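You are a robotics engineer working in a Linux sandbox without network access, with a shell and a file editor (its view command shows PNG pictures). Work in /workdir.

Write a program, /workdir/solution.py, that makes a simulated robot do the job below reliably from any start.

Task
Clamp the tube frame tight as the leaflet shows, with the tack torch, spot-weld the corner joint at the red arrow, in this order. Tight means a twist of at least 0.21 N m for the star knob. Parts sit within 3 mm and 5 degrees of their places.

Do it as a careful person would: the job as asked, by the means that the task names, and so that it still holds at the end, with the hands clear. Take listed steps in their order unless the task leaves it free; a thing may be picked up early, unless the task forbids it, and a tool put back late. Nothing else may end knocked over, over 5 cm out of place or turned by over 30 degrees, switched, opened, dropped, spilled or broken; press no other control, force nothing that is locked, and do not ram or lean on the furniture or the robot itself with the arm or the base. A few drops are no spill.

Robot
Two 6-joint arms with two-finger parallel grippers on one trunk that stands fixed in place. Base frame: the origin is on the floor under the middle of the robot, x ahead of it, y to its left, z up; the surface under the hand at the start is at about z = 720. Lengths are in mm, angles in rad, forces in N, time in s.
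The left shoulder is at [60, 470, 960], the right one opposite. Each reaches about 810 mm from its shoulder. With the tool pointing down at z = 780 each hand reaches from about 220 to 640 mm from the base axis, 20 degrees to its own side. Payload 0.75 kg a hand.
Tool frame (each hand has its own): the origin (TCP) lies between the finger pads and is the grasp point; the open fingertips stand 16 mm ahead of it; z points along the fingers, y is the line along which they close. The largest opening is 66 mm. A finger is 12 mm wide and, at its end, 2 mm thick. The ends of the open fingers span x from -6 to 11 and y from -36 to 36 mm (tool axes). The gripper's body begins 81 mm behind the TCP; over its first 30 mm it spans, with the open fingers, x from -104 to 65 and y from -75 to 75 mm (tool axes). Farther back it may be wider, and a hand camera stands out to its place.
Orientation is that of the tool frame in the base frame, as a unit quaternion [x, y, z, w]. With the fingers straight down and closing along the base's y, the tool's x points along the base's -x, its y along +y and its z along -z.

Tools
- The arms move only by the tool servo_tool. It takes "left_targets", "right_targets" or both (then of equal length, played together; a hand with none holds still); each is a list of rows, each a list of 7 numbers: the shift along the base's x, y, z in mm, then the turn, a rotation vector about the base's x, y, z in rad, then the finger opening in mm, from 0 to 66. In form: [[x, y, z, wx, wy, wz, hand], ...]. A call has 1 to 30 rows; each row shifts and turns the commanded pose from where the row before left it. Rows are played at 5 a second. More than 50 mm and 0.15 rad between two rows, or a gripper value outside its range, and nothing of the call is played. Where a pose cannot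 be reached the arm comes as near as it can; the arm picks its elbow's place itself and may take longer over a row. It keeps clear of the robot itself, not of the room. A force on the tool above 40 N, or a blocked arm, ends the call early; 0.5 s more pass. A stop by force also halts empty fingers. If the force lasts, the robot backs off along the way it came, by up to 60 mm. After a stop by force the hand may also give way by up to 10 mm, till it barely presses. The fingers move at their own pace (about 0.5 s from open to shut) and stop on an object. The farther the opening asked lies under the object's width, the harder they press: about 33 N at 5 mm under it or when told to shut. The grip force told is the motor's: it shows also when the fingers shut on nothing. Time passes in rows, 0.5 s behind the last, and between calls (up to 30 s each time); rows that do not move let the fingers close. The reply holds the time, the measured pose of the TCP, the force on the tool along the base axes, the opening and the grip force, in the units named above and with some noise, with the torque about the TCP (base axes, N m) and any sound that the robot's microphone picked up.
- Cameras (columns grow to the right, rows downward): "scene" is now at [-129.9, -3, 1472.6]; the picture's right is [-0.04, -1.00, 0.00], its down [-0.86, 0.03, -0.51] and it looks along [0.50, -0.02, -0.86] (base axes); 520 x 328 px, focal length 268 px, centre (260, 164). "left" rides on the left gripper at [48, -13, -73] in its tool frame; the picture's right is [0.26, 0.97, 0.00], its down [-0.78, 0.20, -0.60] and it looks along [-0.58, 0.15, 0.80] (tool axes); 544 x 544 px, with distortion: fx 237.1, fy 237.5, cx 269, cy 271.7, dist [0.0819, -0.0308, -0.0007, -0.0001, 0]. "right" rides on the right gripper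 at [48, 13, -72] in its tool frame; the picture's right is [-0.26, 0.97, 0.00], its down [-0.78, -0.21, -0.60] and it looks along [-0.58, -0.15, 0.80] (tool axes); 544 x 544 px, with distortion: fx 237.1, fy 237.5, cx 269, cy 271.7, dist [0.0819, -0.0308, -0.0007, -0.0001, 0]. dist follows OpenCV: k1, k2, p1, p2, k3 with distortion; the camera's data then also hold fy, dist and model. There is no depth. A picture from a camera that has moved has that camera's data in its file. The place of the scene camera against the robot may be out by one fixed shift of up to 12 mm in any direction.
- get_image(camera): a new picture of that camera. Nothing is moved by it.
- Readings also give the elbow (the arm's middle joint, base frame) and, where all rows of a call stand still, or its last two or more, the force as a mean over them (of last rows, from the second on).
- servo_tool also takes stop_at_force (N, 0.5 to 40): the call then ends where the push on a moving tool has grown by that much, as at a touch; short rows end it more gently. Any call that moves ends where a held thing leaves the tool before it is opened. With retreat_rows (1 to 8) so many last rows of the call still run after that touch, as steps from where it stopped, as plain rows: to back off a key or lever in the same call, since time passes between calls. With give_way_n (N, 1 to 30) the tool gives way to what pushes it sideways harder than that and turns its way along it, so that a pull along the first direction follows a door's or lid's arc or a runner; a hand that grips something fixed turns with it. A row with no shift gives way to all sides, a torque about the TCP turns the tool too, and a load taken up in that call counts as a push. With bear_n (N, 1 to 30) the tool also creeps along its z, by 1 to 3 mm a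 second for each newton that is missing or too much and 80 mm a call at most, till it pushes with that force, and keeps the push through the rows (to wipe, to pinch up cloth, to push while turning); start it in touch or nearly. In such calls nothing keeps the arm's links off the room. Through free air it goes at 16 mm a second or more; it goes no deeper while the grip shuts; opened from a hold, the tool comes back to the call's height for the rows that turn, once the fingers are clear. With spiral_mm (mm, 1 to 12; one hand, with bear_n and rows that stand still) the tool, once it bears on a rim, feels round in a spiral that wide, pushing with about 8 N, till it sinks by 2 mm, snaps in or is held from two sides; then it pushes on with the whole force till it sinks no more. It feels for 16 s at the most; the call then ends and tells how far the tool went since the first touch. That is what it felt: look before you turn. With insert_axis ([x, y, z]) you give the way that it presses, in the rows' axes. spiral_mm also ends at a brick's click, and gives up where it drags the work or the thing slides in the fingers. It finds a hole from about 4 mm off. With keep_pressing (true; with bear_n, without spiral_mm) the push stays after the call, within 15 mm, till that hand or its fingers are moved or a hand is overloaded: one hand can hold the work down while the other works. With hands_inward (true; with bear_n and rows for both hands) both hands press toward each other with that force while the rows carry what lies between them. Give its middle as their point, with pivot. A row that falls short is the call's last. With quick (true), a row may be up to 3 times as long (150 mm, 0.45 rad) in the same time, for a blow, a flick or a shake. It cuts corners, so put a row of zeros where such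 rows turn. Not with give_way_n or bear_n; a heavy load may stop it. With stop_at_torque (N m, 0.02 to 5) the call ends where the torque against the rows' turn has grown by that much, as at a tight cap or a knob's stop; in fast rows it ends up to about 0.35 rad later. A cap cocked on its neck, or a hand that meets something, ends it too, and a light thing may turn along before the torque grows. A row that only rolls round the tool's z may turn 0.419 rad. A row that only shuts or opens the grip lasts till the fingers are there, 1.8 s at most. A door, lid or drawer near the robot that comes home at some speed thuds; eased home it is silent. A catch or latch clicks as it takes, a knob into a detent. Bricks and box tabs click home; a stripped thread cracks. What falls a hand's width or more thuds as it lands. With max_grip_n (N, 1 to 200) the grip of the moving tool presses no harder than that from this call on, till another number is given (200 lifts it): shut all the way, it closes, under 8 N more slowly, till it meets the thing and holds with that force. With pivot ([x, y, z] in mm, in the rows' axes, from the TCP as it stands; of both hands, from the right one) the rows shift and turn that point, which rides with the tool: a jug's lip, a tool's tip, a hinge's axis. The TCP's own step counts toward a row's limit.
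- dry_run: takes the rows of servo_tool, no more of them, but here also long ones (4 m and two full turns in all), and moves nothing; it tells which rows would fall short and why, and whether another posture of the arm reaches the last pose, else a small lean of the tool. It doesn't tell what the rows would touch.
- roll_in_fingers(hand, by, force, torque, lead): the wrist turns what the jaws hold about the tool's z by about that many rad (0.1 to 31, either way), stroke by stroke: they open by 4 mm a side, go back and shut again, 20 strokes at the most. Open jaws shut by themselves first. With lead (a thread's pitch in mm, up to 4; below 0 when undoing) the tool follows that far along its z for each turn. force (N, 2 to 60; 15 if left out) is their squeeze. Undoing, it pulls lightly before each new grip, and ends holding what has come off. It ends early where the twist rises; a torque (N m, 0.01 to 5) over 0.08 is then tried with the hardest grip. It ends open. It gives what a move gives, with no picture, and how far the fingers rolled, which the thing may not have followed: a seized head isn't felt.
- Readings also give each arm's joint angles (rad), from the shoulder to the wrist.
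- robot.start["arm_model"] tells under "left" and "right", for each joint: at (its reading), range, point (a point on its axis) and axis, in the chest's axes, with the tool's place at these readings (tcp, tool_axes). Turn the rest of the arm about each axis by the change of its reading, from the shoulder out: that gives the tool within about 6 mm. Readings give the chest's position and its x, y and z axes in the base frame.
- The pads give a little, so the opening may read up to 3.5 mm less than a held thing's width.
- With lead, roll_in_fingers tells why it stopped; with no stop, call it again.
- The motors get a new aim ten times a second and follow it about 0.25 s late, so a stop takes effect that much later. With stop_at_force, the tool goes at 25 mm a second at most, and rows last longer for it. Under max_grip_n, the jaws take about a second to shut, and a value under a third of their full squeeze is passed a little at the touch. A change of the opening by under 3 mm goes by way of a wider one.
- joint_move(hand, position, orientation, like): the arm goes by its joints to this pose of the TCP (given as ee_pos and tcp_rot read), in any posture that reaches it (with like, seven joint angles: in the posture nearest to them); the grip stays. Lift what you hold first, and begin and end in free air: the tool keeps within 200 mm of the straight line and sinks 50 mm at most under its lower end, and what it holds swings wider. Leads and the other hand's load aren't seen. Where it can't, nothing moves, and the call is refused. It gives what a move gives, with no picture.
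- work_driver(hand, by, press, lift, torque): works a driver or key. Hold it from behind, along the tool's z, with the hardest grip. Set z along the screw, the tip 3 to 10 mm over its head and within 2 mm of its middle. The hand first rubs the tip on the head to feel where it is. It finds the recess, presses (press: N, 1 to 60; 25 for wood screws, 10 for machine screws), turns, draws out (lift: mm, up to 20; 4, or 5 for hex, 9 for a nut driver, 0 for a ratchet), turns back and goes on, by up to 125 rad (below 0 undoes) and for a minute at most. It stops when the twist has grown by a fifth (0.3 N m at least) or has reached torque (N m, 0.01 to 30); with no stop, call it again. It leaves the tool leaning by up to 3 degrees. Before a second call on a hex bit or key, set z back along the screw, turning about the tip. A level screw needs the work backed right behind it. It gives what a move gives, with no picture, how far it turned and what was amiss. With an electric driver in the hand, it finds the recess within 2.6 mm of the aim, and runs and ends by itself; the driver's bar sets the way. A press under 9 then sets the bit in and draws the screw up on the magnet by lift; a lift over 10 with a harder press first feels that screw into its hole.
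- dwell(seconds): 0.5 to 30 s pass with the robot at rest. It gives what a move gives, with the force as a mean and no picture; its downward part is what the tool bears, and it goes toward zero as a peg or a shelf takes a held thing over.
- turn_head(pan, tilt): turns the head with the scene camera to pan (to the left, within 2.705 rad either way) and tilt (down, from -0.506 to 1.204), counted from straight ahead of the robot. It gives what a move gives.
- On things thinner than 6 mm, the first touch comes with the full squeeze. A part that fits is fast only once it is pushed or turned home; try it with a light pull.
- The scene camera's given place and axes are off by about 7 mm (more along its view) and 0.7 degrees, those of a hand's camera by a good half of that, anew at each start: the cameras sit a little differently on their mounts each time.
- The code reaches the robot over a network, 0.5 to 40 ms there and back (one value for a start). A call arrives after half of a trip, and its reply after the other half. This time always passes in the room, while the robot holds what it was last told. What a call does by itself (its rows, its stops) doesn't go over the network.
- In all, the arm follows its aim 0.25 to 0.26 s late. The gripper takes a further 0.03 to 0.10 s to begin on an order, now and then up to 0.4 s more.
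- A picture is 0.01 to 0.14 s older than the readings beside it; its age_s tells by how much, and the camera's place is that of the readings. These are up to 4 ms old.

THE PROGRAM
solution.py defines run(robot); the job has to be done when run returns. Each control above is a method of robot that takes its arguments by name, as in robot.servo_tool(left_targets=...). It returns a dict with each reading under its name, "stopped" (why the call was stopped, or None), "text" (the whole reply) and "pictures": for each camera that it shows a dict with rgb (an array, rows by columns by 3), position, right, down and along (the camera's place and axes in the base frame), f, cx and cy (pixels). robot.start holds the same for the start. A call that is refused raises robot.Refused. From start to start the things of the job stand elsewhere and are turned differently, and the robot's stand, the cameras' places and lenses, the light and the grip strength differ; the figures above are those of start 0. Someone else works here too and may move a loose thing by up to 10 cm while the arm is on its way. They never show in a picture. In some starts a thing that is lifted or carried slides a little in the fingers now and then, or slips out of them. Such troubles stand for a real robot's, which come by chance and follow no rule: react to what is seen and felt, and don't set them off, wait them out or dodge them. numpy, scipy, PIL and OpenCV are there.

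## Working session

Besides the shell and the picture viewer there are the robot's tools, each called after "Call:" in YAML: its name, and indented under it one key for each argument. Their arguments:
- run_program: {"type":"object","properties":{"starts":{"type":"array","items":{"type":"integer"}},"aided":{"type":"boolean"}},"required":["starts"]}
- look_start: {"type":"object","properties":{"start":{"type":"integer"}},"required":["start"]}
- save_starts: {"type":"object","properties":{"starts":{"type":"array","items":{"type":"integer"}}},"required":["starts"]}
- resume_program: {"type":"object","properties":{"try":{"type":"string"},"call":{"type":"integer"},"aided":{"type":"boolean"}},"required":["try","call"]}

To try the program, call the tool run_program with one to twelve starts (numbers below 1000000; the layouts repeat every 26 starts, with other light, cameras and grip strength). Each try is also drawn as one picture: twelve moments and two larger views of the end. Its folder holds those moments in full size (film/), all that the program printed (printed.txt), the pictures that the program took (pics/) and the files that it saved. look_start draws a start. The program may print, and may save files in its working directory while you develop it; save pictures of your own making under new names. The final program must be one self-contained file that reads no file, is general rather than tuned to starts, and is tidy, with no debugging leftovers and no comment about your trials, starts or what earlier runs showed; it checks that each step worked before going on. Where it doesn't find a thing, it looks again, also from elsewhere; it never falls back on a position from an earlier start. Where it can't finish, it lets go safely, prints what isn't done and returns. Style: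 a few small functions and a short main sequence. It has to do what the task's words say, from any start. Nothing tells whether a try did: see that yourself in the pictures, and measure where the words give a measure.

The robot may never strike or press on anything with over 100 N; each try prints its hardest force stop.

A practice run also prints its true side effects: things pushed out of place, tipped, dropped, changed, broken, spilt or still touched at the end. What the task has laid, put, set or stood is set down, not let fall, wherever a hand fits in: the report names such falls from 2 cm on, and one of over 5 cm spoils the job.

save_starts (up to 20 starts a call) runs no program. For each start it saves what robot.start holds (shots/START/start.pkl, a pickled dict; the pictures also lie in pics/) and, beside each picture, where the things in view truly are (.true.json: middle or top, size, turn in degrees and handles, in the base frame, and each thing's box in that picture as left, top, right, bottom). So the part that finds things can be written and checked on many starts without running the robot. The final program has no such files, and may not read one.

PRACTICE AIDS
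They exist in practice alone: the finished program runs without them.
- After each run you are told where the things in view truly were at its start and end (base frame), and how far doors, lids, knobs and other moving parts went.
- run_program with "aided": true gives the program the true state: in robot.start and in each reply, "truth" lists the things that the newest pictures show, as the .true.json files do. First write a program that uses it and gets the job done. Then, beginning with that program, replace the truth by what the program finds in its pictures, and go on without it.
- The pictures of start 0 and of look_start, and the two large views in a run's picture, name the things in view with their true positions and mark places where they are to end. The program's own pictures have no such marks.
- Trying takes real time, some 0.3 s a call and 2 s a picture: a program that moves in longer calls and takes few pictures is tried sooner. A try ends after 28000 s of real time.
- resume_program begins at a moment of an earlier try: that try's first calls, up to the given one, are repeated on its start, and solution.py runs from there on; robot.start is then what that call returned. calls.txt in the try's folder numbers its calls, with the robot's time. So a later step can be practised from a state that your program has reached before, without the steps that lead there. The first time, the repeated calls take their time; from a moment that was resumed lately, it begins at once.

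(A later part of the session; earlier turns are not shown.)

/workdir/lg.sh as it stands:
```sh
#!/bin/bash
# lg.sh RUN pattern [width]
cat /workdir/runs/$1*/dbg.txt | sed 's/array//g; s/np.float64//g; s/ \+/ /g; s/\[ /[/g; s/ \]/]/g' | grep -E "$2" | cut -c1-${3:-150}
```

Call:
run_program:
  starts: [427,313,407,505,511,500,501,502,503,504,506,507]
  aided: true

```text
start 427: the program ran to its end; ended at 1412 s after 784 calls; force stops 3, the hardest at 40 N; side effects: none; picture: runs/069_start427/film.png
truly, at the start (base frame, mm): long tube middle [515.0, 222.0, 730.0], turned 179.0 degrees; long tube middle [439.0, 288.0, 730.0], turned -1.0 degrees; cross tube middle [329.0, 325.0, 730.0], turned 0.0 degrees; cross tube middle [575.0, 329.0, 730.0], turned -1.0 degrees; cross tube middle [346.0, 384.0, 730.0], turned 4.0 degrees; cross tube middle [594.0, 385.0, 730.0], turned 2.0 degrees; short tube middle [310.0, -250.0, 730.0], turned 135.0 degrees; short tube middle [308.0, -362.0, 730.0], turned -170.0 degrees; short tube middle [416.0, -245.0, 730.0], turned 3.0 degrees; short tube middle [417.0, -306.0, 730.0], turned -10.0 degrees; short tube middle [610.0, -105.0, 730.0], turned -3.0 degrees; short tube middle [586.0, -219.0, 730.0], turned 100.0 degrees; clamp bar middle [470.0, 476.0, 725.0], turned 7.0 degrees; star knob middle [416.0, -378.0, 730.0], turned 30.0 degrees; star knob middle [343.0, -426.0, 730.0], turned 106.0 degrees; tack torch middle [447.0, -430.0, 800.0], turned 180.0 degrees
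truly, at the end (base frame, mm): long tube middle [325.0, -10.0, 742.0], turned 90.0 degrees; long tube middle [505.0, -10.0, 742.0], turned 90.0 degrees; cross tube middle [414.0, -160.0, 742.0], turned -180.0 degrees; cross tube middle [416.0, 140.0, 742.0], turned 0.0 degrees; cross tube middle [415.0, -60.0, 742.0], turned -180.0 degrees; cross tube middle [416.0, 40.0, 742.0], turned -180.0 degrees; short tube middle [380.0, -111.0, 742.0], turned -90.0 degrees; short tube middle [380.0, -10.0, 742.0], turned -90.0 degrees; short tube middle [380.0, 91.0, 742.0], turned -90.0 degrees; short tube middle [450.0, -9.0, 742.0], turned -90.0 degrees; short tube middle [450.0, 91.0, 742.0], turned 90.0 degrees; short tube middle [450.0, -111.0, 742.0], turned 90.0 degrees; clamp bar middle [415.0, -9.0, 757.0], turned 90.0 degrees; star knob middle [415.0, 90.0, 772.0], turned 114.0 degrees; star knob middle [415.0, -110.0, 772.0], turned 177.0 degrees; tack torch middle [448.0, -429.0, 800.0], turned 180.0 degrees
Looking again: the long tube is not where it was.
The knob is tight at 0.35 N m.
The knob is tight at 0.35 N m.
real 1980 s

start 313: the program ran to its end; ended at 1483 s after 851 calls; force stops 2, the hardest at 40 N; side effects: none; picture: runs/069_start313/film.png
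truly, at the start (base frame, mm): long tube middle [450.0, 229.0, 730.0], turned 2.0 degrees; long tube middle [428.0, 274.0, 730.0], turned 0.0 degrees; cross tube middle [337.0, 326.0, 730.0], turned 4.0 degrees; cross tube middle [610.0, 323.0, 730.0], turned -7.0 degrees; cross tube middle [348.0, 381.0, 730.0], turned 6.0 degrees; cross tube middle [535.0, 375.0, 730.0], turned 0.0 degrees; short tube middle [325.0, -265.0, 730.0], turned -20.0 degrees; short tube middle [334.0, -401.0, 730.0], turned 177.0 degrees; short tube middle [427.0, -265.0, 730.0], turned -13.0 degrees; short tube middle [336.0, -335.0, 730.0], turned 150.0 degrees; short tube middle [623.0, -135.0, 730.0], turned -10.0 degrees; short tube middle [651.0, -263.0, 730.0], turned 109.0 degrees; clamp bar middle [510.0, 449.0, 725.0], turned -7.0 degrees; star knob middle [262.0, -103.0, 730.0], turned -55.0 degrees; star knob middle [343.0, -493.0, 730.0], turned -118.0 degrees; tack torch middle [447.0, -430.0, 800.0], turned 180.0 degrees
truly, at the end (base frame, mm): long tube middle [325.0, -10.0, 742.0], turned -90.0 degrees; long tube middle [505.0, -10.0, 742.0], turned 90.0 degrees; cross tube middle [416.0, -160.0, 742.0], turned -180.0 degrees; cross tube middle [415.0, -60.0, 742.0], turned 0.0 degrees; cross tube middle [416.0, 140.0, 742.0], turned 0.0 degrees; cross tube middle [416.0, 40.0, 742.0], turned 0.0 degrees; short tube middle [450.0, -111.0, 742.0], turned -90.0 degrees; short tube middle [380.0, -10.0, 742.0], turned -90.0 degrees; short tube middle [380.0, 90.0, 742.0], turned -90.0 degrees; short tube middle [380.0, -111.0, 742.0], turned 90.0 degrees; short tube middle [450.0, 91.0, 742.0], turned 90.0 degrees; short tube middle [450.0, -10.0, 742.0], turned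 90.0 degrees; clamp bar middle [414.0, -9.0, 757.0], turned 90.0 degrees; star knob middle [415.0, 90.0, 772.0], turned 148.0 degrees; star knob middle [415.0, -110.0, 772.0], turned 84.0 degrees; tack torch middle [450.0, -429.0, 800.0], turned 180.0 degrees
Looking again: the cross tube slipped out.
The knob is tight at 0.45 N m.
The knob is tight at 0.46 N m.
real 2127 s

start 407: the program ran to its end; ended at 1915 s after 1166 calls; force stops 2, the hardest at 40 N; side effects: none; picture: runs/069_start407/film.png
truly, at the start (base frame, mm): long tube middle [517.0, 115.0, 730.0], turned -8.0 degrees; long tube middle [520.0, 181.0, 730.0], turned 0.0 degrees; cross tube middle [445.0, 225.0, 730.0], turned 0.0 degrees; cross tube middle [666.0, 231.0, 730.0], turned -7.0 degrees; cross tube middle [460.0, 273.0, 730.0], turned 0.0 degrees; cross tube middle [635.0, 275.0, 730.0], turned 0.0 degrees; short tube middle [418.0, -358.0, 730.0], turned -29.0 degrees; short tube middle [422.0, -439.0, 730.0], turned -176.0 degrees; short tube middle [532.0, -330.0, 730.0], turned -10.0 degrees; short tube middle [542.0, -387.0, 730.0], turned -9.0 degrees; short tube middle [694.0, -353.0, 730.0], turned -71.0 degrees; short tube middle [641.0, -459.0, 730.0], turned 73.0 degrees; clamp bar middle [616.0, 379.0, 725.0], turned 165.0 degrees; star knob middle [492.0, -624.0, 730.0], turned -93.0 degrees; tack torch middle [547.0, -530.0, 800.0], turned 180.0 degrees; frame jig middle [515.0, -110.0, 746.0], turned -90.0 degrees
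truly, at the end (base frame, mm): long tube middle [425.0, -110.0, 742.0], turned -90.0 degrees; long tube middle [605.0, -110.0, 742.0], turned -90.0 degrees; cross tube middle [515.0, -260.0, 742.0], turned -180.0 degrees; cross tube middle [516.0, -160.0, 742.0], turned -180.0 degrees; cross tube middle [516.0, 40.0, 742.0], turned 0.0 degrees; cross tube middle [516.0, -60.0, 742.0], turned 180.0 degrees; short tube middle [480.0, -9.0, 742.0], turned -90.0 degrees; short tube middle [480.0, -111.0, 742.0], turned -90.0 degrees; short tube middle [550.0, -10.0, 742.0], turned 90.0 degrees; short tube middle [550.0, -211.0, 742.0], turned -90.0 degrees; short tube middle [480.0, -211.0, 742.0], turned -90.0 degrees; short tube middle [550.0, -110.0, 742.0], turned -90.0 degrees; clamp bar middle [515.0, -110.0, 757.0], turned 90.0 degrees; star knob middle [515.0, -210.0, 772.0], turned -63.0 degrees; star knob middle [515.0, -10.0, 772.0], turned -102.0 degrees; tack torch middle [551.0, -531.0, 800.0], turned -180.0 degrees
Looking again: the short tube is not where it was.
The knob is tight at 0.32 N m.
The knob is tight at 0.34 N m.
real 2707 s

start 505: the program ran to its end; ended at 1355 s after 743 calls; force stops 0; side effects: none; picture: runs/069_start505/film.png
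truly, at the start (base frame, mm): long tube middle [515.0, 223.0, 730.0], turned 179.0 degrees; long tube middle [439.0, 288.0, 730.0], turned -1.0 degrees; cross tube middle [329.0, 325.0, 730.0], turned 0.0 degrees; cross tube middle [575.0, 330.0, 730.0], turned -1.0 degrees; cross tube middle [346.0, 384.0, 730.0], turned 4.0 degrees; cross tube middle [594.0, 386.0, 730.0], turned 2.0 degrees; short tube middle [310.0, -250.0, 730.0], turned 135.0 degrees; short tube middle [308.0, -362.0, 730.0], turned -170.0 degrees; short tube middle [416.0, -245.0, 730.0], turned 3.0 degrees; short tube middle [417.0, -305.0, 730.0], turned -10.0 degrees; short tube middle [610.0, -104.0, 730.0], turned -3.0 degrees; short tube middle [586.0, -219.0, 730.0], turned 100.0 degrees; clamp bar middle [470.0, 476.0, 725.0], turned 7.0 degrees; star knob middle [416.0, -377.0, 730.0], turned 30.0 degrees; star knob middle [343.0, -426.0, 730.0], turned 106.0 degrees; tack torch middle [448.0, -430.0, 800.0], turned -180.0 degrees
truly, at the end (base frame, mm): long tube middle [325.0, -10.0, 742.0], turned 90.0 degrees; long tube middle [505.0, -9.0, 742.0], turned 90.0 degrees; cross tube middle [415.0, -160.0, 742.0], turned -180.0 degrees; cross tube middle [416.0, 140.0, 742.0], turned 0.0 degrees; cross tube middle [415.0, -60.0, 742.0], turned -180.0 degrees; cross tube middle [415.0, 41.0, 742.0], turned -180.0 degrees; short tube middle [380.0, -111.0, 742.0], turned -90.0 degrees; short tube middle [380.0, -9.0, 742.0], turned -90.0 degrees; short tube middle [380.0, 90.0, 742.0], turned -90.0 degrees; short tube middle [450.0, -10.0, 742.0], turned -90.0 degrees; short tube middle [450.0, 91.0, 742.0], turned 90.0 degrees; short tube middle [450.0, -111.0, 742.0],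 turned 90.0 degrees; clamp bar middle [414.0, -9.0, 757.0], turned 90.0 degrees; star knob middle [415.0, 90.0, 772.0], turned 113.0 degrees; star knob middle [415.0, -110.0, 772.0], turned 144.0 degrees; tack torch middle [447.0, -430.0, 800.0], turned 180.0 degrees
The knob is tight at 0.39 N m.
The knob is tight at 0.42 N m.
real 1911 s

start 511: the program ran to its end; ended at 1582 s after 886 calls; force stops 0; side effects: none; picture: runs/069_start511/film.png
truly, at the start (base frame, mm): long tube middle [517.0, 115.0, 730.0], turned -8.0 degrees; long tube middle [520.0, 181.0, 730.0], turned 0.0 degrees; cross tube middle [445.0, 225.0, 730.0], turned 0.0 degrees; cross tube middle [666.0, 231.0, 730.0], turned -7.0 degrees; cross tube middle [459.0, 274.0, 730.0], turned 0.0 degrees; cross tube middle [635.0, 275.0, 730.0], turned 0.0 degrees; short tube middle [419.0, -358.0, 730.0], turned -29.0 degrees; short tube middle [422.0, -438.0, 730.0], turned -176.0 degrees; short tube middle [533.0, -330.0, 730.0], turned -10.0 degrees; short tube middle [543.0, -387.0, 730.0], turned -9.0 degrees; short tube middle [695.0, -352.0, 730.0], turned -71.0 degrees; short tube middle [641.0, -458.0, 730.0], turned 73.0 degrees; clamp bar middle [616.0, 379.0, 725.0], turned 165.0 degrees; star knob middle [492.0, -624.0, 730.0], turned -93.0 degrees; tack torch middle [548.0, -530.0, 800.0], turned -180.0 degrees; frame jig middle [515.0, -110.0, 746.0], turned -90.0 degrees
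truly, at the end (base frame, mm): long tube middle [425.0, -109.0, 742.0], turned -90.0 degrees; long tube middle [605.0, -110.0, 742.0], turned -90.0 degrees; cross tube middle [515.0, -260.0, 742.0], turned -180.0 degrees; cross tube middle [516.0, -160.0, 742.0], turned -180.0 degrees; cross tube middle [516.0, 41.0, 742.0], turned 0.0 degrees; cross tube middle [516.0, -59.0, 742.0], turned -180.0 degrees; short tube middle [480.0, -9.0, 742.0], turned -90.0 degrees; short tube middle [480.0, -210.0, 742.0], turned -90.0 degrees; short tube middle [550.0, -9.0, 742.0], turned 90.0 degrees; short tube middle [550.0, -210.0, 742.0], turned -90.0 degrees; short tube middle [550.0, -109.0, 742.0], turned 90.0 degrees; short tube middle [480.0, -110.0, 742.0], turned -90.0 degrees; clamp bar middle [514.0, -110.0, 757.0], turned 90.0 degrees; star knob middle [515.0, -210.0, 772.0], turned -62.0 degrees; star knob middle [515.0, -10.0, 772.0], turned -108.0 degrees; tack torch middle [548.0, -530.0, 800.0], turned -179.0 degrees
Looking again: the fingers did not get down to the cross tube.
The knob is tight at 0.34 N m.
The knob is tight at 0.35 N m.
real 2362 s

start 500: the program ran to its end; ended at 1485 s after 849 calls; force stops 1, the hardest at 40 N; side effects: none; picture: runs/069_start500/film.png
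truly, at the start (base frame, mm): long tube middle [503.0, 176.0, 730.0], turned 4.0 degrees; long tube middle [492.0, 228.0, 730.0], turned 2.0 degrees; cross tube middle [371.0, 286.0, 730.0], turned 0.0 degrees; cross tube middle [573.0, 275.0, 730.0], turned -2.0 degrees; cross tube middle [401.0, 348.0, 730.0], turned -7.0 degrees; cross tube middle [585.0, 325.0, 730.0], turned 0.0 degrees; short tube middle [316.0, -281.0, 730.0], turned -16.0 degrees; short tube middle [397.0, -375.0, 730.0], turned 18.0 degrees; short tube middle [471.0, -262.0, 730.0], turned -1.0 degrees; short tube middle [493.0, -373.0, 730.0], turned -94.0 degrees; short tube middle [689.0, -179.0, 730.0], turned -2.0 degrees; short tube middle [674.0, -332.0, 730.0], turned -147.0 degrees; clamp bar middle [474.0, 406.0, 725.0], turned 3.0 degrees; star knob middle [355.0, -474.0, 730.0], turned 170.0 degrees; star knob middle [397.0, -277.0, 730.0], turned 164.0 degrees; tack torch middle [498.0, -480.0, 800.0], turned -180.0 degrees
truly, at the end (base frame, mm): long tube middle [375.0, -60.0, 742.0], turned 90.0 degrees; long tube middle [555.0, -60.0, 742.0], turned -90.0 degrees; cross tube middle [465.0, 91.0, 742.0], turned 0.0 degrees; cross tube middle [465.0, -210.0, 742.0], turned -180.0 degrees; cross tube middle [464.0, -9.0, 742.0], turned -180.0 degrees; cross tube middle [465.0, -110.0, 742.0], turned -180.0 degrees; short tube middle [430.0, -160.0, 742.0], turned 90.0 degrees; short tube middle [430.0, -59.0, 742.0], turned 90.0 degrees; short tube middle [430.0, 41.0, 742.0], turned -90.0 degrees; short tube middle [500.0, -160.0, 742.0], turned 90.0 degrees; short tube middle [500.0, 40.0, 742.0], turned 90.0 degrees; short tube middle [500.0, -60.0, 742.0], turned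 -90.0 degrees; clamp bar middle [464.0, -59.0, 757.0], turned 90.0 degrees; star knob middle [465.0, -160.0, 772.0], turned -127.0 degrees; star knob middle [465.0, 40.0, 772.0], turned 134.0 degrees; tack torch middle [496.0, -480.0, 800.0], turned -180.0 degrees
The knob is tight at 0.35 N m.
The knob is tight at 0.33 N m.
real 2111 s

start 501: the program ran to its end; ended at 1723 s after 908 calls; force stops 1, the hardest at 40 N; side effects: none; picture: runs/069_start501/film.png
truly, at the start (base frame, mm): long tube middle [600.0, 210.0, 730.0], turned -173.0 degrees; long tube middle [548.0, 280.0, 730.0], turned 2.0 degrees; cross tube middle [421.0, 336.0, 730.0], turned -2.0 degrees; cross tube middle [621.0, 335.0, 730.0], turned 3.0 degrees; cross tube middle [427.0, 394.0, 730.0], turned -2.0 degrees; cross tube middle [650.0, 377.0, 730.0], turned -1.0 degrees; short tube middle [386.0, -216.0, 730.0], turned -4.0 degrees; short tube middle [427.0, -274.0, 730.0], turned -9.0 degrees; short tube middle [533.0, -259.0, 730.0], turned 175.0 degrees; short tube middle [490.0, -339.0, 730.0], turned 152.0 degrees; short tube middle [684.0, -232.0, 730.0], turned -28.0 degrees; short tube middle [639.0, -333.0, 730.0], turned -28.0 degrees; clamp bar middle [589.0, 503.0, 725.0], turned -157.0 degrees; star knob middle [454.0, -415.0, 730.0], turned -165.0 degrees; star knob middle [384.0, -366.0, 730.0], turned -161.0 degrees; tack torch middle [547.0, -430.0, 800.0], turned 180.0 degrees
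truly, at the end (base frame, mm): long tube middle [425.0, -10.0, 742.0], turned 90.0 degrees; long tube middle [605.0, -10.0, 742.0], turned -90.0 degrees; cross tube middle [514.0, -160.0, 742.0], turned -180.0 degrees; cross tube middle [516.0, 140.0, 742.0], turned 0.0 degrees; cross tube middle [516.0, 40.0, 742.0], turned 0.0 degrees; cross tube middle [515.0, -60.0, 742.0], turned 0.0 degrees; short tube middle [550.0, 90.0, 742.0], turned -90.0 degrees; short tube middle [480.0, -111.0, 742.0], turned -90.0 degrees; short tube middle [480.0, 90.0, 742.0], turned 90.0 degrees; short tube middle [550.0, -10.0, 742.0], turned -90.0 degrees; short tube middle [550.0, -111.0, 742.0], turned 90.0 degrees; short tube middle [480.0, -9.0, 742.0], turned 90.0 degrees; clamp bar middle [516.0, -10.0, 757.0], turned 90.0 degrees; star knob middle [515.0, -110.0, 772.0], turned 76.0 degrees; star knob middle [515.0, 90.0, 772.0], turned -71.0 degrees; tack torch middle [548.0, -429.0, 800.0], turned 180.0 degrees
Looking again: the cross tube is not where it was.
The knob is tight at 0.38 N m.
The knob is tight at 0.42 N m.
real 2384 s

start 502: the program ran to its end; ended at 1359 s after 737 calls; force stops 0; side effects: none; picture: runs/069_start502/film.png
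truly, at the start (base frame, mm): long tube middle [499.0, 199.0, 730.0], turned 2.0 degrees; long tube middle [415.0, 284.0, 730.0], turned -2.0 degrees; cross tube middle [359.0, 330.0, 730.0], turned 2.0 degrees; cross tube middle [535.0, 325.0, 730.0], turned 0.0 degrees; cross tube middle [332.0, 388.0, 730.0], turned 7.0 degrees; cross tube middle [553.0, 372.0, 730.0], turned -8.0 degrees; short tube middle [260.0, -243.0, 730.0], turned -106.0 degrees; short tube middle [335.0, -386.0, 730.0], turned -87.0 degrees; short tube middle [408.0, -219.0, 730.0], turned 1.0 degrees; short tube middle [446.0, -307.0, 730.0], turned -78.0 degrees; short tube middle [607.0, -155.0, 730.0], turned 4.0 degrees; short tube middle [591.0, -358.0, 730.0], turned 11.0 degrees; clamp bar middle [434.0, 451.0, 725.0], turned 5.0 degrees; star knob middle [346.0, -289.0, 730.0], turned 18.0 degrees; star knob middle [451.0, -510.0, 730.0], turned -155.0 degrees; tack torch middle [447.0, -430.0, 800.0], turned 180.0 degrees
truly, at the end (base frame, mm): long tube middle [325.0, -10.0, 742.0], turned -90.0 degrees; long tube middle [505.0, -10.0, 742.0], turned 90.0 degrees; cross tube middle [415.0, -160.0, 742.0], turned 180.0 degrees; cross tube middle [416.0, 140.0, 742.0], turned 0.0 degrees; cross tube middle [416.0, 40.0, 742.0], turned 0.0 degrees; cross tube middle [415.0, -60.0, 742.0], turned 0.0 degrees; short tube middle [380.0, -111.0, 742.0], turned -90.0 degrees; short tube middle [380.0, -9.0, 742.0], turned 90.0 degrees; short tube middle [380.0, 91.0, 742.0], turned 90.0 degrees; short tube middle [450.0, -111.0, 742.0], turned 90.0 degrees; short tube middle [450.0, 90.0, 742.0], turned 90.0 degrees; short tube middle [450.0, -9.0, 742.0], turned -90.0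 degrees; clamp bar middle [414.0, -9.0, 757.0], turned 90.0 degrees; star knob middle [415.0, 90.0, 772.0], turned -13.0 degrees; star knob middle [415.0, -110.0, 772.0], turned 28.0 degrees; tack torch middle [446.0, -430.0, 800.0], turned 180.0 degrees
Looking again: the short tube is not where it was.
The knob is tight at 0.34 N m.
The knob is tight at 0.35 N m.
real 2013 s

start 503: the program ran to its end; ended at 1525 s after 827 calls; force stops 0; side effects: none; picture: runs/069_start503/film.png
truly, at the start (base frame, mm): long tube middle [508.0, 164.0, 730.0], turned 1.0 degrees; long tube middle [533.0, 214.0, 730.0], turned -3.0 degrees; cross tube middle [429.0, 267.0, 730.0], turned 3.0 degrees; cross tube middle [658.0, 269.0, 730.0], turned 0.0 degrees; cross tube middle [446.0, 329.0, 730.0], turned -4.0 degrees; cross tube middle [634.0, 329.0, 730.0], turned 11.0 degrees; short tube middle [354.0, -167.0, 730.0], turned 86.0 degrees; short tube middle [410.0, -345.0, 730.0], turned 0.0 degrees; short tube middle [533.0, -293.0, 730.0], turned 0.0 degrees; short tube middle [442.0, -408.0, 730.0], turned 52.0 degrees; short tube middle [693.0, -269.0, 730.0], turned 22.0 degrees; short tube middle [621.0, -386.0, 730.0], turned 7.0 degrees; clamp bar middle [587.0, 415.0, 725.0], turned 9.0 degrees; star knob middle [521.0, -372.0, 730.0], turned -69.0 degrees; star knob middle [462.0, -492.0, 730.0], turned -112.0 degrees; tack torch middle [547.0, -480.0, 800.0], turned 180.0 degrees
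truly, at the end (base frame, mm): long tube middle [425.0, -60.0, 742.0], turned -90.0 degrees; long tube middle [605.0, -60.0, 742.0], turned 90.0 degrees; cross tube middle [516.0, -210.0, 742.0], turned -180.0 degrees; cross tube middle [515.0, 90.0, 742.0], turned 0.0 degrees; cross tube middle [516.0, -110.0, 742.0], turned -180.0 degrees; cross tube middle [514.0, -10.0, 742.0], turned 0.0 degrees; short tube middle [550.0, 40.0, 742.0], turned 90.0 degrees; short tube middle [480.0, -161.0, 742.0], turned -90.0 degrees; short tube middle [480.0, 41.0, 742.0], turned 90.0 degrees; short tube middle [480.0, -59.0, 742.0], turned -90.0 degrees; short tube middle [550.0, -161.0, 742.0], turned 90.0 degrees; short tube middle [550.0, -59.0, 742.0], turned 90.0 degrees; clamp bar middle [515.0, -60.0, 757.0], turned -90.0 degrees; star knob middle [515.0, 40.0, 772.0], turned 60.0 degrees; star knob middle [515.0, -160.0, 772.0], turned -122.0 degrees; tack torch middle [547.0, -479.0, 800.0], turned 180.0 degrees
The knob is tight at 0.37 N m.
The knob is tight at 0.35 N m.
real 2232 s

start 504: the program ran to its end; ended at 1420 s after 778 calls; force stops 0; side effects: none; picture: runs/069_start504/film.png
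truly, at the start (base frame, mm): long tube middle [489.0, 234.0, 730.0], turned -2.0 degrees; long tube middle [485.0, 275.0, 730.0], turned 0.0 degrees; cross tube middle [409.0, 315.0, 730.0], turned -2.0 degrees; cross tube middle [585.0, 325.0, 730.0], turned 0.0 degrees; cross tube middle [399.0, 370.0, 730.0], turned 10.0 degrees; cross tube middle [532.0, 428.0, 730.0], turned -3.0 degrees; short tube middle [346.0, -223.0, 730.0], turned 4.0 degrees; short tube middle [344.0, -315.0, 730.0], turned -17.0 degrees; short tube middle [454.0, -220.0, 730.0], turned -8.0 degrees; short tube middle [477.0, -276.0, 730.0], turned -9.0 degrees; short tube middle [590.0, -241.0, 730.0], turned -27.0 degrees; short tube middle [650.0, -373.0, 730.0], turned 66.0 degrees; clamp bar middle [472.0, 516.0, 725.0], turned -167.0 degrees; star knob middle [551.0, -354.0, 730.0], turned -69.0 degrees; star knob middle [306.0, -7.0, 730.0], turned -18.0 degrees; tack torch middle [497.0, -430.0, 800.0], turned 180.0 degrees
truly, at the end (base frame, mm): long tube middle [375.0, -10.0, 742.0], turned -90.0 degrees; long tube middle [555.0, -10.0, 742.0], turned -90.0 degrees; cross tube middle [465.0, -160.0, 742.0], turned 180.0 degrees; cross tube middle [466.0, 140.0, 742.0], turned 0.0 degrees; cross tube middle [466.0, -60.0, 742.0], turned -180.0 degrees; cross tube middle [464.0, 40.0, 742.0], turned 0.0 degrees; short tube middle [430.0, 91.0, 742.0], turned -90.0 degrees; short tube middle [500.0, -9.0, 742.0], turned -90.0 degrees; short tube middle [500.0, 91.0, 742.0], turned 90.0 degrees; short tube middle [430.0, -111.0, 742.0], turned -90.0 degrees; short tube middle [500.0, -111.0, 742.0], turned 90.0 degrees; short tube middle [430.0, -9.0, 742.0], turned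 -90.0 degrees; clamp bar middle [466.0, -11.0, 757.0], turned -90.0 degrees; star knob middle [465.0, -110.0, 772.0], turned -7.0 degrees; star knob middle [465.0, 90.0, 772.0], turned -48.0 degrees; tack torch middle [499.0, -430.0, 800.0], turned -180.0 degrees
Looking again: the long tube slipped out.
The knob is tight at 0.34 N m.
The knob is tight at 0.40 N m.
real 2106 s

start 506: the program ran to its end; ended at 1454 s after 790 calls; force stops 1, the hardest at 40 N; side effects: none; picture: runs/069_start506/film.png
truly, at the start (base frame, mm): long tube middle [482.0, 266.0, 730.0], turned 5.0 degrees; long tube middle [513.0, 332.0, 730.0], turned 1.0 degrees; cross tube middle [395.0, 375.0, 730.0], turned 0.0 degrees; cross tube middle [634.0, 382.0, 730.0], turned -3.0 degrees; cross tube middle [391.0, 432.0, 730.0], turned -12.0 degrees; cross tube middle [618.0, 429.0, 730.0], turned -5.0 degrees; short tube middle [308.0, -129.0, 730.0], turned 73.0 degrees; short tube middle [337.0, -250.0, 730.0], turned -109.0 degrees; short tube middle [402.0, -161.0, 730.0], turned 1.0 degrees; short tube middle [430.0, -241.0, 730.0], turned 115.0 degrees; short tube middle [598.0, -169.0, 730.0], turned 3.0 degrees; short tube middle [554.0, -274.0, 730.0], turned -95.0 degrees; clamp bar middle [539.0, 548.0, 725.0], turned -158.0 degrees; star knob middle [502.0, -215.0, 730.0], turned -101.0 degrees; star knob middle [360.0, -329.0, 730.0], turned -1.0 degrees; tack torch middle [497.0, -380.0, 800.0], turned 180.0 degrees
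truly, at the end (base frame, mm): long tube middle [375.0, 40.0, 742.0], turned -90.0 degrees; long tube middle [555.0, 40.0, 742.0], turned 90.0 degrees; cross tube middle [465.0, -110.0, 742.0], turned -180.0 degrees; cross tube middle [465.0, -10.0, 742.0], turned 0.0 degrees; cross tube middle [466.0, 190.0, 742.0], turned 0.0 degrees; cross tube middle [465.0, 90.0, 742.0], turned 0.0 degrees; short tube middle [430.0, 140.0, 742.0], turned -90.0 degrees; short tube middle [430.0, 41.0, 742.0], turned 90.0 degrees; short tube middle [500.0, -61.0, 742.0], turned -90.0 degrees; short tube middle [430.0, -61.0, 742.0], turned -90.0 degrees; short tube middle [500.0, 140.0, 742.0], turned -90.0 degrees; short tube middle [500.0, 40.0, 742.0], turned 90.0 degrees; clamp bar middle [464.0, 41.0, 757.0], turned -90.0 degrees; star knob middle [465.0, 140.0, 772.0], turned -162.0 degrees; star knob middle [465.0, -60.0, 772.0], turned -173.0 degrees; tack torch middle [497.0, -381.0, 800.0], turned 180.0 degrees
The knob is tight at 0.42 N m.
The knob is tight at 0.33 N m.
real 2014 s

start 507: the program ran to its end; ended at 1453 s after 817 calls; force stops 0; side effects: none; picture: runs/069_start507/film.png
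truly, at the start (base frame, mm): long tube middle [496.0, 265.0, 730.0], turned 3.0 degrees; long tube middle [499.0, 324.0, 730.0], turned 5.0 degrees; cross tube middle [345.0, 375.0, 730.0], turned 0.0 degrees; cross tube middle [544.0, 374.0, 730.0], turned -1.0 degrees; cross tube middle [332.0, 424.0, 730.0], turned 3.0 degrees; cross tube middle [554.0, 415.0, 730.0], turned 4.0 degrees; short tube middle [309.0, -186.0, 730.0], turned 158.0 degrees; short tube middle [347.0, -333.0, 730.0], turned -5.0 degrees; short tube middle [435.0, -184.0, 730.0], turned 29.0 degrees; short tube middle [419.0, -242.0, 730.0], turned 3.0 degrees; short tube middle [604.0, -81.0, 730.0], turned 0.0 degrees; short tube middle [541.0, -197.0, 730.0], turned 128.0 degrees; clamp bar middle [454.0, 519.0, 725.0], turned -161.0 degrees; star knob middle [262.0, -249.0, 730.0], turned -103.0 degrees; star knob middle [373.0, -285.0, 730.0], turned -87.0 degrees; tack torch middle [447.0, -380.0, 800.0], turned 180.0 degrees
truly, at the end (base frame, mm): long tube middle [325.0, 40.0, 742.0], turned -90.0 degrees; long tube middle [505.0, 40.0, 742.0], turned 90.0 degrees; cross tube middle [415.0, -110.0, 742.0], turned 180.0 degrees; cross tube middle [415.0, 190.0, 742.0], turned 0.0 degrees; cross tube middle [415.0, -10.0, 742.0], turned 180.0 degrees; cross tube middle [416.0, 90.0, 742.0], turned 0.0 degrees; short tube middle [450.0, 41.0, 742.0], turned 90.0 degrees; short tube middle [380.0, 41.0, 742.0], turned 90.0 degrees; short tube middle [380.0, 141.0, 742.0], turned -90.0 degrees; short tube middle [380.0, -60.0, 742.0], turned -90.0 degrees; short tube middle [450.0, 140.0, 742.0], turned 90.0 degrees; short tube middle [450.0, -60.0, 742.0], turned -90.0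 degrees; clamp bar middle [415.0, 39.0, 757.0], turned 90.0 degrees; star knob middle [415.0, 140.0, 772.0], turned 147.0 degrees; star knob middle [415.0, -60.0, 772.0], turned -32.0 degrees; tack torch middle [449.0, -380.0, 800.0], turned -180.0 degrees
Looking again: the long tube slipped out.
Looking again: the short tube slipped out.
Looking again: the fingers did not get down to the star knob.
The knob is tight at 0.37 N m.
The knob is tight at 0.45 N m.
real 2028 s
```

```bash
cd /workdir && cp -r src tmp/src_069 && python3 tmp/fin.py -b 069 && ./lg.sh 069 'AGAIN|cut short|bead' 170
```

```text
[126 216s] cut short left stopped in row 11 (left hand): the held thing left the tool; the commanded pose is now the measured one t: 215.8
[126 216s] AGAIN the cross tube slipped out
[271 448s] cut short right stopped in row 26 (right hand): the force on the tool passed its limit at 40 N (the readings are from after the stop); the commanded pose is no
[287 470s] cut short right stopped in row 26 (right hand): the force on the tool passed its limit at 40 N (the readings are from after the stop); the commanded pose is no
[850 1479s] bead 0.16568059
[218 378s] cut short left stopped in row 22 (left hand): the force on the tool passed its limit at 40 N (the readings are from after the stop); the commanded pose is now 
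[426 706s] AGAIN the short tube is not where it was
[602 997s] cut short right stopped in row 5 (right hand): the force on the tool passed its limit at 40 N (the readings are from after the stop); the commanded pose is now
[1165 1911s] bead 0.122736
[57 114s] AGAIN the long tube is not where it was
[108 196s] cut short left stopped in row 2 (left hand): the force on the tool passed its limit at 40 N (the readings are from after the stop); the commanded pose is now t
[276 451s] cut short right stopped in row 26 (right hand): the force on the tool passed its limit at 40 N (the readings are from after the stop); the commanded pose is no
[394 622s] cut short right stopped in row 26 (right hand): the force on the tool passed its limit at 40 N (the readings are from after the stop); the commanded pose is no
[783 1409s] bead 0.17115866
[550 870s] cut short right stopped in row 5 (right hand): the force on the tool passed its limit at 40 N (the readings are from after the stop); the commanded pose is now
[848 1482s] bead 0.19894335
[142 275s] AGAIN the cross tube is not where it was
[738 1378s] cut short right stopped in row 4 (right hand): the force on the tool passed its limit at 40 N (the readings are from after the stop); the commanded pose is no
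[907 1719s] bead 0.15007584
[230 379s] AGAIN the short tube is not where it was
[736 1356s] bead 0.19426131
[826 1521s] bead 0.15728901
[107 195s] cut short left stopped in row 6 (left hand): the held thing left the tool; the commanded pose is now the measured one t: 195.4
[107 195s] AGAIN the long tube slipped out
[777 1417s] bead 0.16972564
[742 1352s] bead 0.13971114
[97 177s] cut short left stopped in row 2 (left hand): the force on the tool passed its limit at 40 N (the readings are from after the stop); the commanded pose is now th
[789 1450s] bead 0.14585485
[66 125s] AGAIN the long tube slipped out
[375 605s] cut short right stopped in row 10 (right hand): the held thing left the tool; the commanded pose is now the measured one t: 604.9
[375 605s] AGAIN the short tube slipped out
[503 809s] AGAIN the fingers did not get down to the star knob
[816 1449s] bead 0.19193958
[226 380s] AGAIN the fingers did not get down to the cross tube
[885 1579s] bead 0.18150501
```

View /workdir/tmp/a.png

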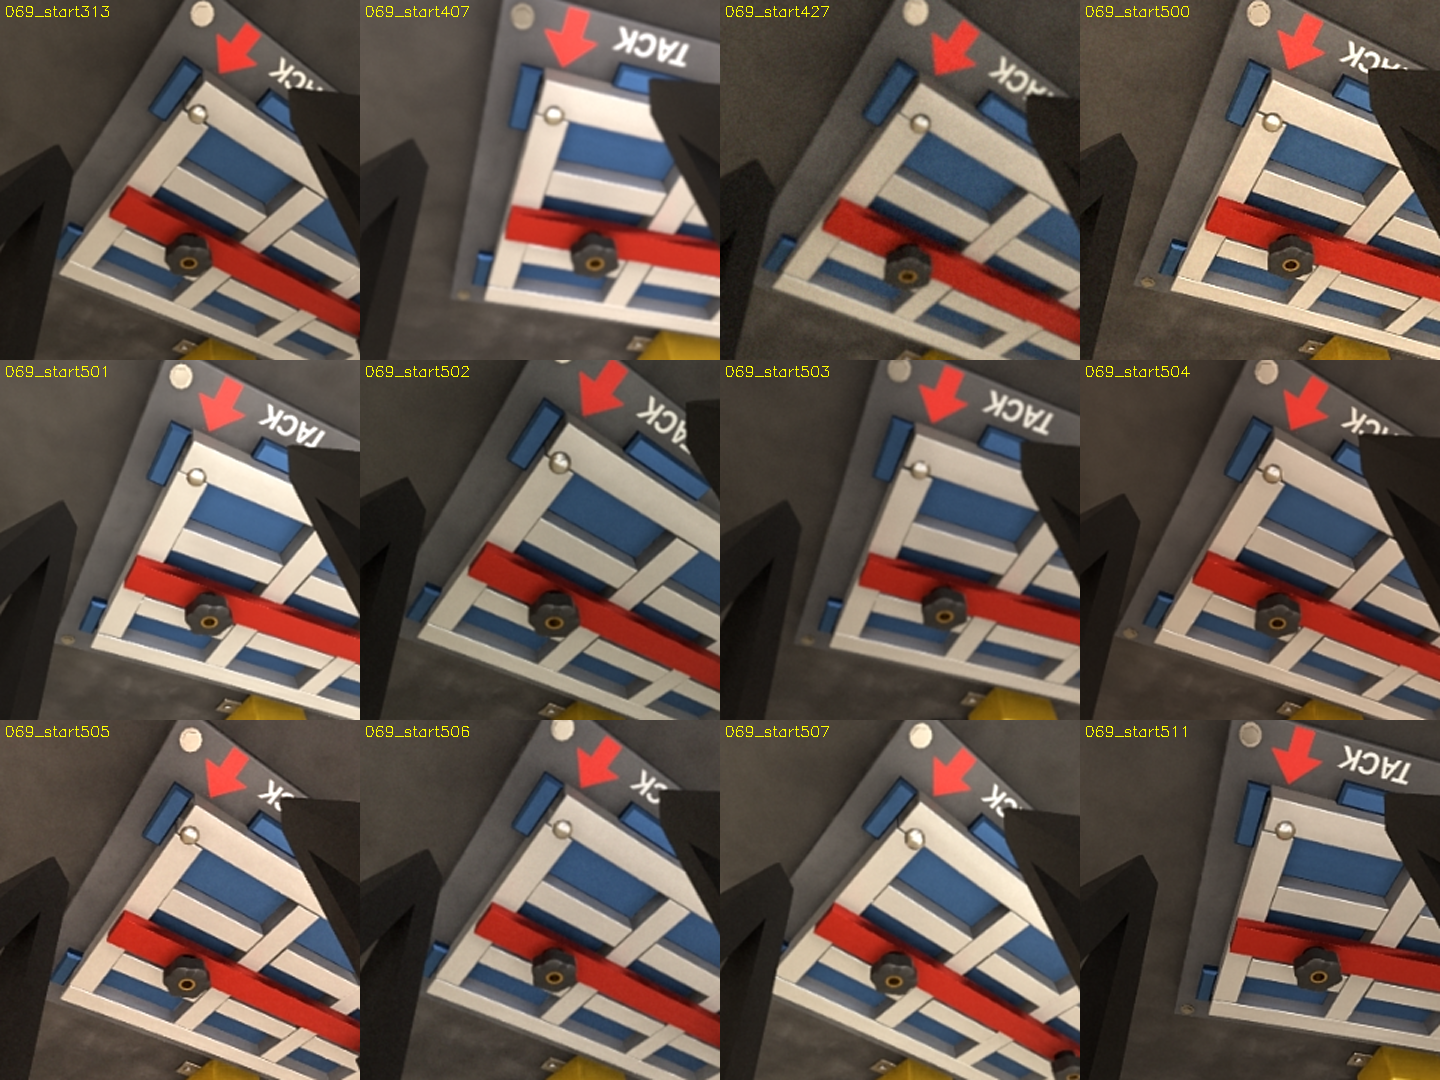

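```bash
cd /workdir && ./lg.sh 069_start313 '^\[2(6[0-9]|7[0-9]|8[0-9]) ' 170 | head -50; ./lg.sh 069 'route' 120 | awk '{print}' | wc -l
```

```text
[261 422s] gripped 18.9 [2.2 -2.18 -0.57] 32.5
[263 424s] watch 0 1 0.7 (30, 30, 16, 8) [-0.55 0.75 -0.05 -0. 0.01 -0.03] T-err [0.36 -1.07 0.69] yaw 0.4 tilt 1/0.5
[263 424s] route [(100.29531992119291), (0, 0, 30)] 2.8 [28. 18.] 20
[267 439s] watch 0 1 0.79 (29, 23, 8, 8) [-1.39 -0. -0.27 0. 0.74 0.] T-err [-0.04 0.58 2.01] yaw 0.0 tilt 2/1.7
[269 440s] watch 0 1 0.97 (29, 28, 8, 8) [1.11 0. -0.66 -0. 0.13 0.] T-err [-0.1 -1.39 0.96] yaw -0.4 tilt 8/6.5
[269 440s] steer [3.03 -0.43 -1.08 3.03 0.32 -0.1]
[270 442s] steer [-1.13 -1.13 2.23 -1.14 -0.34 1.57]
[271 448s] cut short right stopped in row 26 (right hand): the force on the tool passed its limit at 40 N (the readings are from after the stop); the commanded pose is no
[271 448s] wiggle [0.29 1.02 7.34 0.29 0.43 7.09]
[272 450s] wiggle [0.13 1.07 7.27 0.13 0.59 7.12]
[273 451s] wiggle [-0.75 1.82 12.43 -0.75 1.75 11.39]
[274 453s] wiggle [-4.89 8.66 20.38 -4.91 8.83 18.29]
[276 454s] press [-3.62 12.96 19.27 -3.64 12.66 17.49]
[277 455s] press [-1.8 13.17 15.52 -1.81 12.57 14.45]
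[278 456s] press [0.37 11.57 9.73 0.37 11.49 9.47]
[279 456s] watch 0 1 0.84 (29, 28, 0, 0) [-0. 0. -0.33 -0. 0.38 0.] T-err [0.92 -0.21 2.31] yaw -0.0 tilt 1/1.0
[279 456s] in? [-0.85 13.09 10.57 -0.85 13.09 10.04]
[284 463s] watch 0 1 0.86 (29, 25, 8, 8) [-1.11 0. -0.46 -0. 0.28 0.] T-err [0.16 0.65 1.25] yaw 0.2 tilt 1/0.4
[286 464s] watch 0 1 1.0 (28, 28, 8, 8) [1.58 0. -0.69 0. 0.04 0.] T-err [0.24 -1.55 1.23] yaw 0.2 tilt 7/7.0
[286 464s] steer [1.96 0.1 0.39 1.96 0.38 0.75]
[287 470s] cut short right stopped in row 26 (right hand): the force on the tool passed its limit at 40 N (the readings are from after the stop); the commanded pose is no
[287 470s] wiggle [0.21 0.44 7.22 0.21 0.7 7.42]
[288 472s] wiggle [-2.44 6.06 17.76 -2.45 5.79 16.56]
[289 473s] wiggle [-3.89 2.91 19.94 -3.91 2.6 18.14]
131
```

```bash
cd /workdir && f(){ echo "== $1 $2"; ./lg.sh 069_start$1 '.' 150 | awk -v n=$2 '{c=substr($1,2)+0; if (c>=n-'$3' && c<=n+'$4') print}' | grep -v '^ *$' | head -14; }; f 407 218 5 2; f 407 602 4 3; f 427 108 4 3; f 427 276 1 8; f 500 550 4 3; f 501 738 3 4; f 506 97 4 3
```

```text
== 407 218
[214 369s] watch 0 1 0.99 (74, 73, 16, 15) [-0.05 -0. -0.59 0. 0.27 0.05] T-err [-1.93 0.27 -0.41] yaw -0.5 tilt 1/1.1
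[216 371s] watch 0 1 0.96 (74, 71, 16, 15) [-0.06 -0. -0.61 0. 0.27 0.05] T-err [-1.7 -0.44 -0.45] yaw -0.3 tilt 3/2.9
[216 371s] steer [-2.44 3.08 -5.21 -2.45 2.24 -7.37]
[217 373s] steer [-0.16 -0.71 -0.83 -0.16 -0.5 -0.7]
[218 378s] cut short left stopped in row 22 (left hand): the force on the tool passed its limit at 40 N (the readings are from after the stop); the co
[218 378s] wiggle [0.13 -1.41 5.97 0.13 -1.3 6.49]
[219 380s] wiggle [3. -5.99 14.15 2.96 -6.39 17.64]
[220 380s] wiggle [2.8 -3.06 13.34 2.76 -3.9 16.79]
== 407 602
[598 990s] watch 0 1 1.0 (104, 104, 33, 33) [0.05 -0. -0.29 0. -0.09 0.01] T-err [-0.79 -1.68 -0.36] yaw 0.1 tilt 0/0.1
[598 990s] lowered [-1.67 -0.5 11.44 -1.67 0.1 11.83]
[598 990s] wiggle [-1.67 -0.5 11.44 -1.67 0.1 11.83]
[599 992s] wiggle [-0.58 -1.23 6. -0.59 -0.2 6.96]
[600 993s] wiggle [0.28 -0.67 6.45 0.28 -0.05 6.92]
[601 995s] wiggle [0.22 -1.24 5.8 0.21 0.21 6.77]
[602 997s] cut short right stopped in row 5 (right hand): the force on the tool passed its limit at 40 N (the readings are from after the stop); the c
[603 998s] press [0.27 -0.59 13.13 0.26 0.2 10.05]
[604 998s] press [0.1 -0.98 10.39 0.08 0.32 7.77]
[605 999s] press [0.1 -1.07 10.39 0.09 0.22 7.77]
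== 427 108
[105 190s] watch 0 1 0.82 (101, 83, 0, 0) [0. 0. -0.26 -0. -0.09 -0.02] T-err [0.35 -1.4 1.54] yaw -0.0 tilt 3/1.6
[105 190s] steer [-0.81 -1.35 1.26 -0.81 -1.4 2.18]
[106 193s] wiggle [-1.91 -0.27 7.72 -1.96 -0.02 2.07]
[107 194s] wiggle [-2.09 0.31 7.81 -2.14 0.01 2.58]
[108 196s] cut short left stopped in row 2 (left hand): the force on the tool passed its limit at 40 N (the readings are from after the stop); the com
[109 196s] press [-2.25 0.12 10.94 -2.32 0.27 4.19]
[110 197s] press [-2.24 0.01 11.44 -2.31 0.17 4.69]
[111 198s] press [-2.1 0.28 10.24 -2.14 0.29 5.39]
== 427 276
[275 445s] watch 0 1 0.93 (30, 28, 8, 8) [-0.21 -0. -0.09 0. -0.81 0.] T-err [-0.09 -0.61 -0.22] yaw 0.1 tilt 7/7.1
[275 445s] steer [0.07 -0.06 -0.22 0.07 0.05 -0.03]
[276 451s] cut short right stopped in row 26 (right hand): the force on the tool passed its limit at 40 N (the readings are from after the stop); the 
[276 451s] wiggle [0.73 3.37 6.55 0.73 3.16 6.53]
[277 453s] wiggle [-4.13 5.67 20.42 -4.16 5.35 18.41]
[278 454s] wiggle [-3.44 3.33 18.88 -3.47 2.78 16.76]
[279 455s] wiggle [-5.72 8.01 21.17 -5.74 7.92 19.26]
[281 457s] press [-5.42 10.22 20.17 -5.44 10.12 18.26]
[282 458s] press [-4.57 10.82 19.18 -4.59 10.65 17.41]
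[283 458s] press [-3.16 11.55 17.57 -3.17 11.38 16.16]
[284 458s] watch 0 1 0.84 (30, 30, 0, 0) [-0.01 -0. 0.16 0. -1.47 -0.] T-err [0.17 -1.23 -0.28] yaw 0.0 tilt 2/1.5
[284 458s] in? [-3.85 10.39 17.01 -3.85 10.44 16.43]
== 500 550
[546 863s] steer [-1.78 0.21 -1.61 -1.78 0.14 -1.77]
[547 865s] steer [-1.12 1.19 -1.15 -1.12 1.26 -1.49]
[548 866s] set on [2.53 0.51 0.42] T-err [1.43 2.15 0.42] yaw 76.0 tilt 0/0.3
[550 870s] cut short right stopped in row 5 (right hand): the force on the tool passed its limit at 40 N (the readings are from after the stop); the c
[550 870s] pulled [-0.11 -0.09 0.1] T-err [1.53 1.98 0.56] yaw 76.2 tilt 0/0.9
[553 874s] TURN left lean 12.0 half 75.0
== 501 738
[735 1373s] steer [0.39 1.11 2.04 0.39 1.15 2.06]
[736 1374s] set on [0.5 0.26 -0.24] T-err [0.26 -0.5 -0.24] yaw 74.7 tilt 0/0.1
[738 1378s] cut short right stopped in row 4 (right hand): the force on the tool passed its limit at 40 N (the readings are from after the stop); the 
[738 1378s] pulled [-1.3 -1.91 1.29] T-err [-1.04 -2.75 0.93] yaw 76.1 tilt 0/0.2
[741 1382s] TURN right lean 12.0 half 75.0
== 506 97
[94 171s] watch 0 1 0.84 (111, 93, 8, 8) [0.08 0.01 0.07 -0. 0.06 -0.01] T-err [0.03 -2.58 0.75] yaw 0.1 tilt 2/1.7
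[94 171s] steer [0.04 -0.19 -0.3 0.04 0.11 0.22]
[95 174s] wiggle [-1.96 -0.7 7.05 -1.99 -0.18 2.71]
[96 176s] wiggle [-2.2 -0.22 8.1 -2.23 -0.43 3.22]
[97 177s] cut short left stopped in row 2 (left hand): the force on the tool passed its limit at 40 N (the readings are from after the stop); the comm
[98 177s] press [-3.85 -2.72 18.75 -3.94 -3.58 11.13]
[99 178s] press [-3.95 -3.9 18.22 -4.04 -4.6 10.6]
[100 179s] press [-3.1 -2.83 15.48 -3.17 -3.46 8.75]
```

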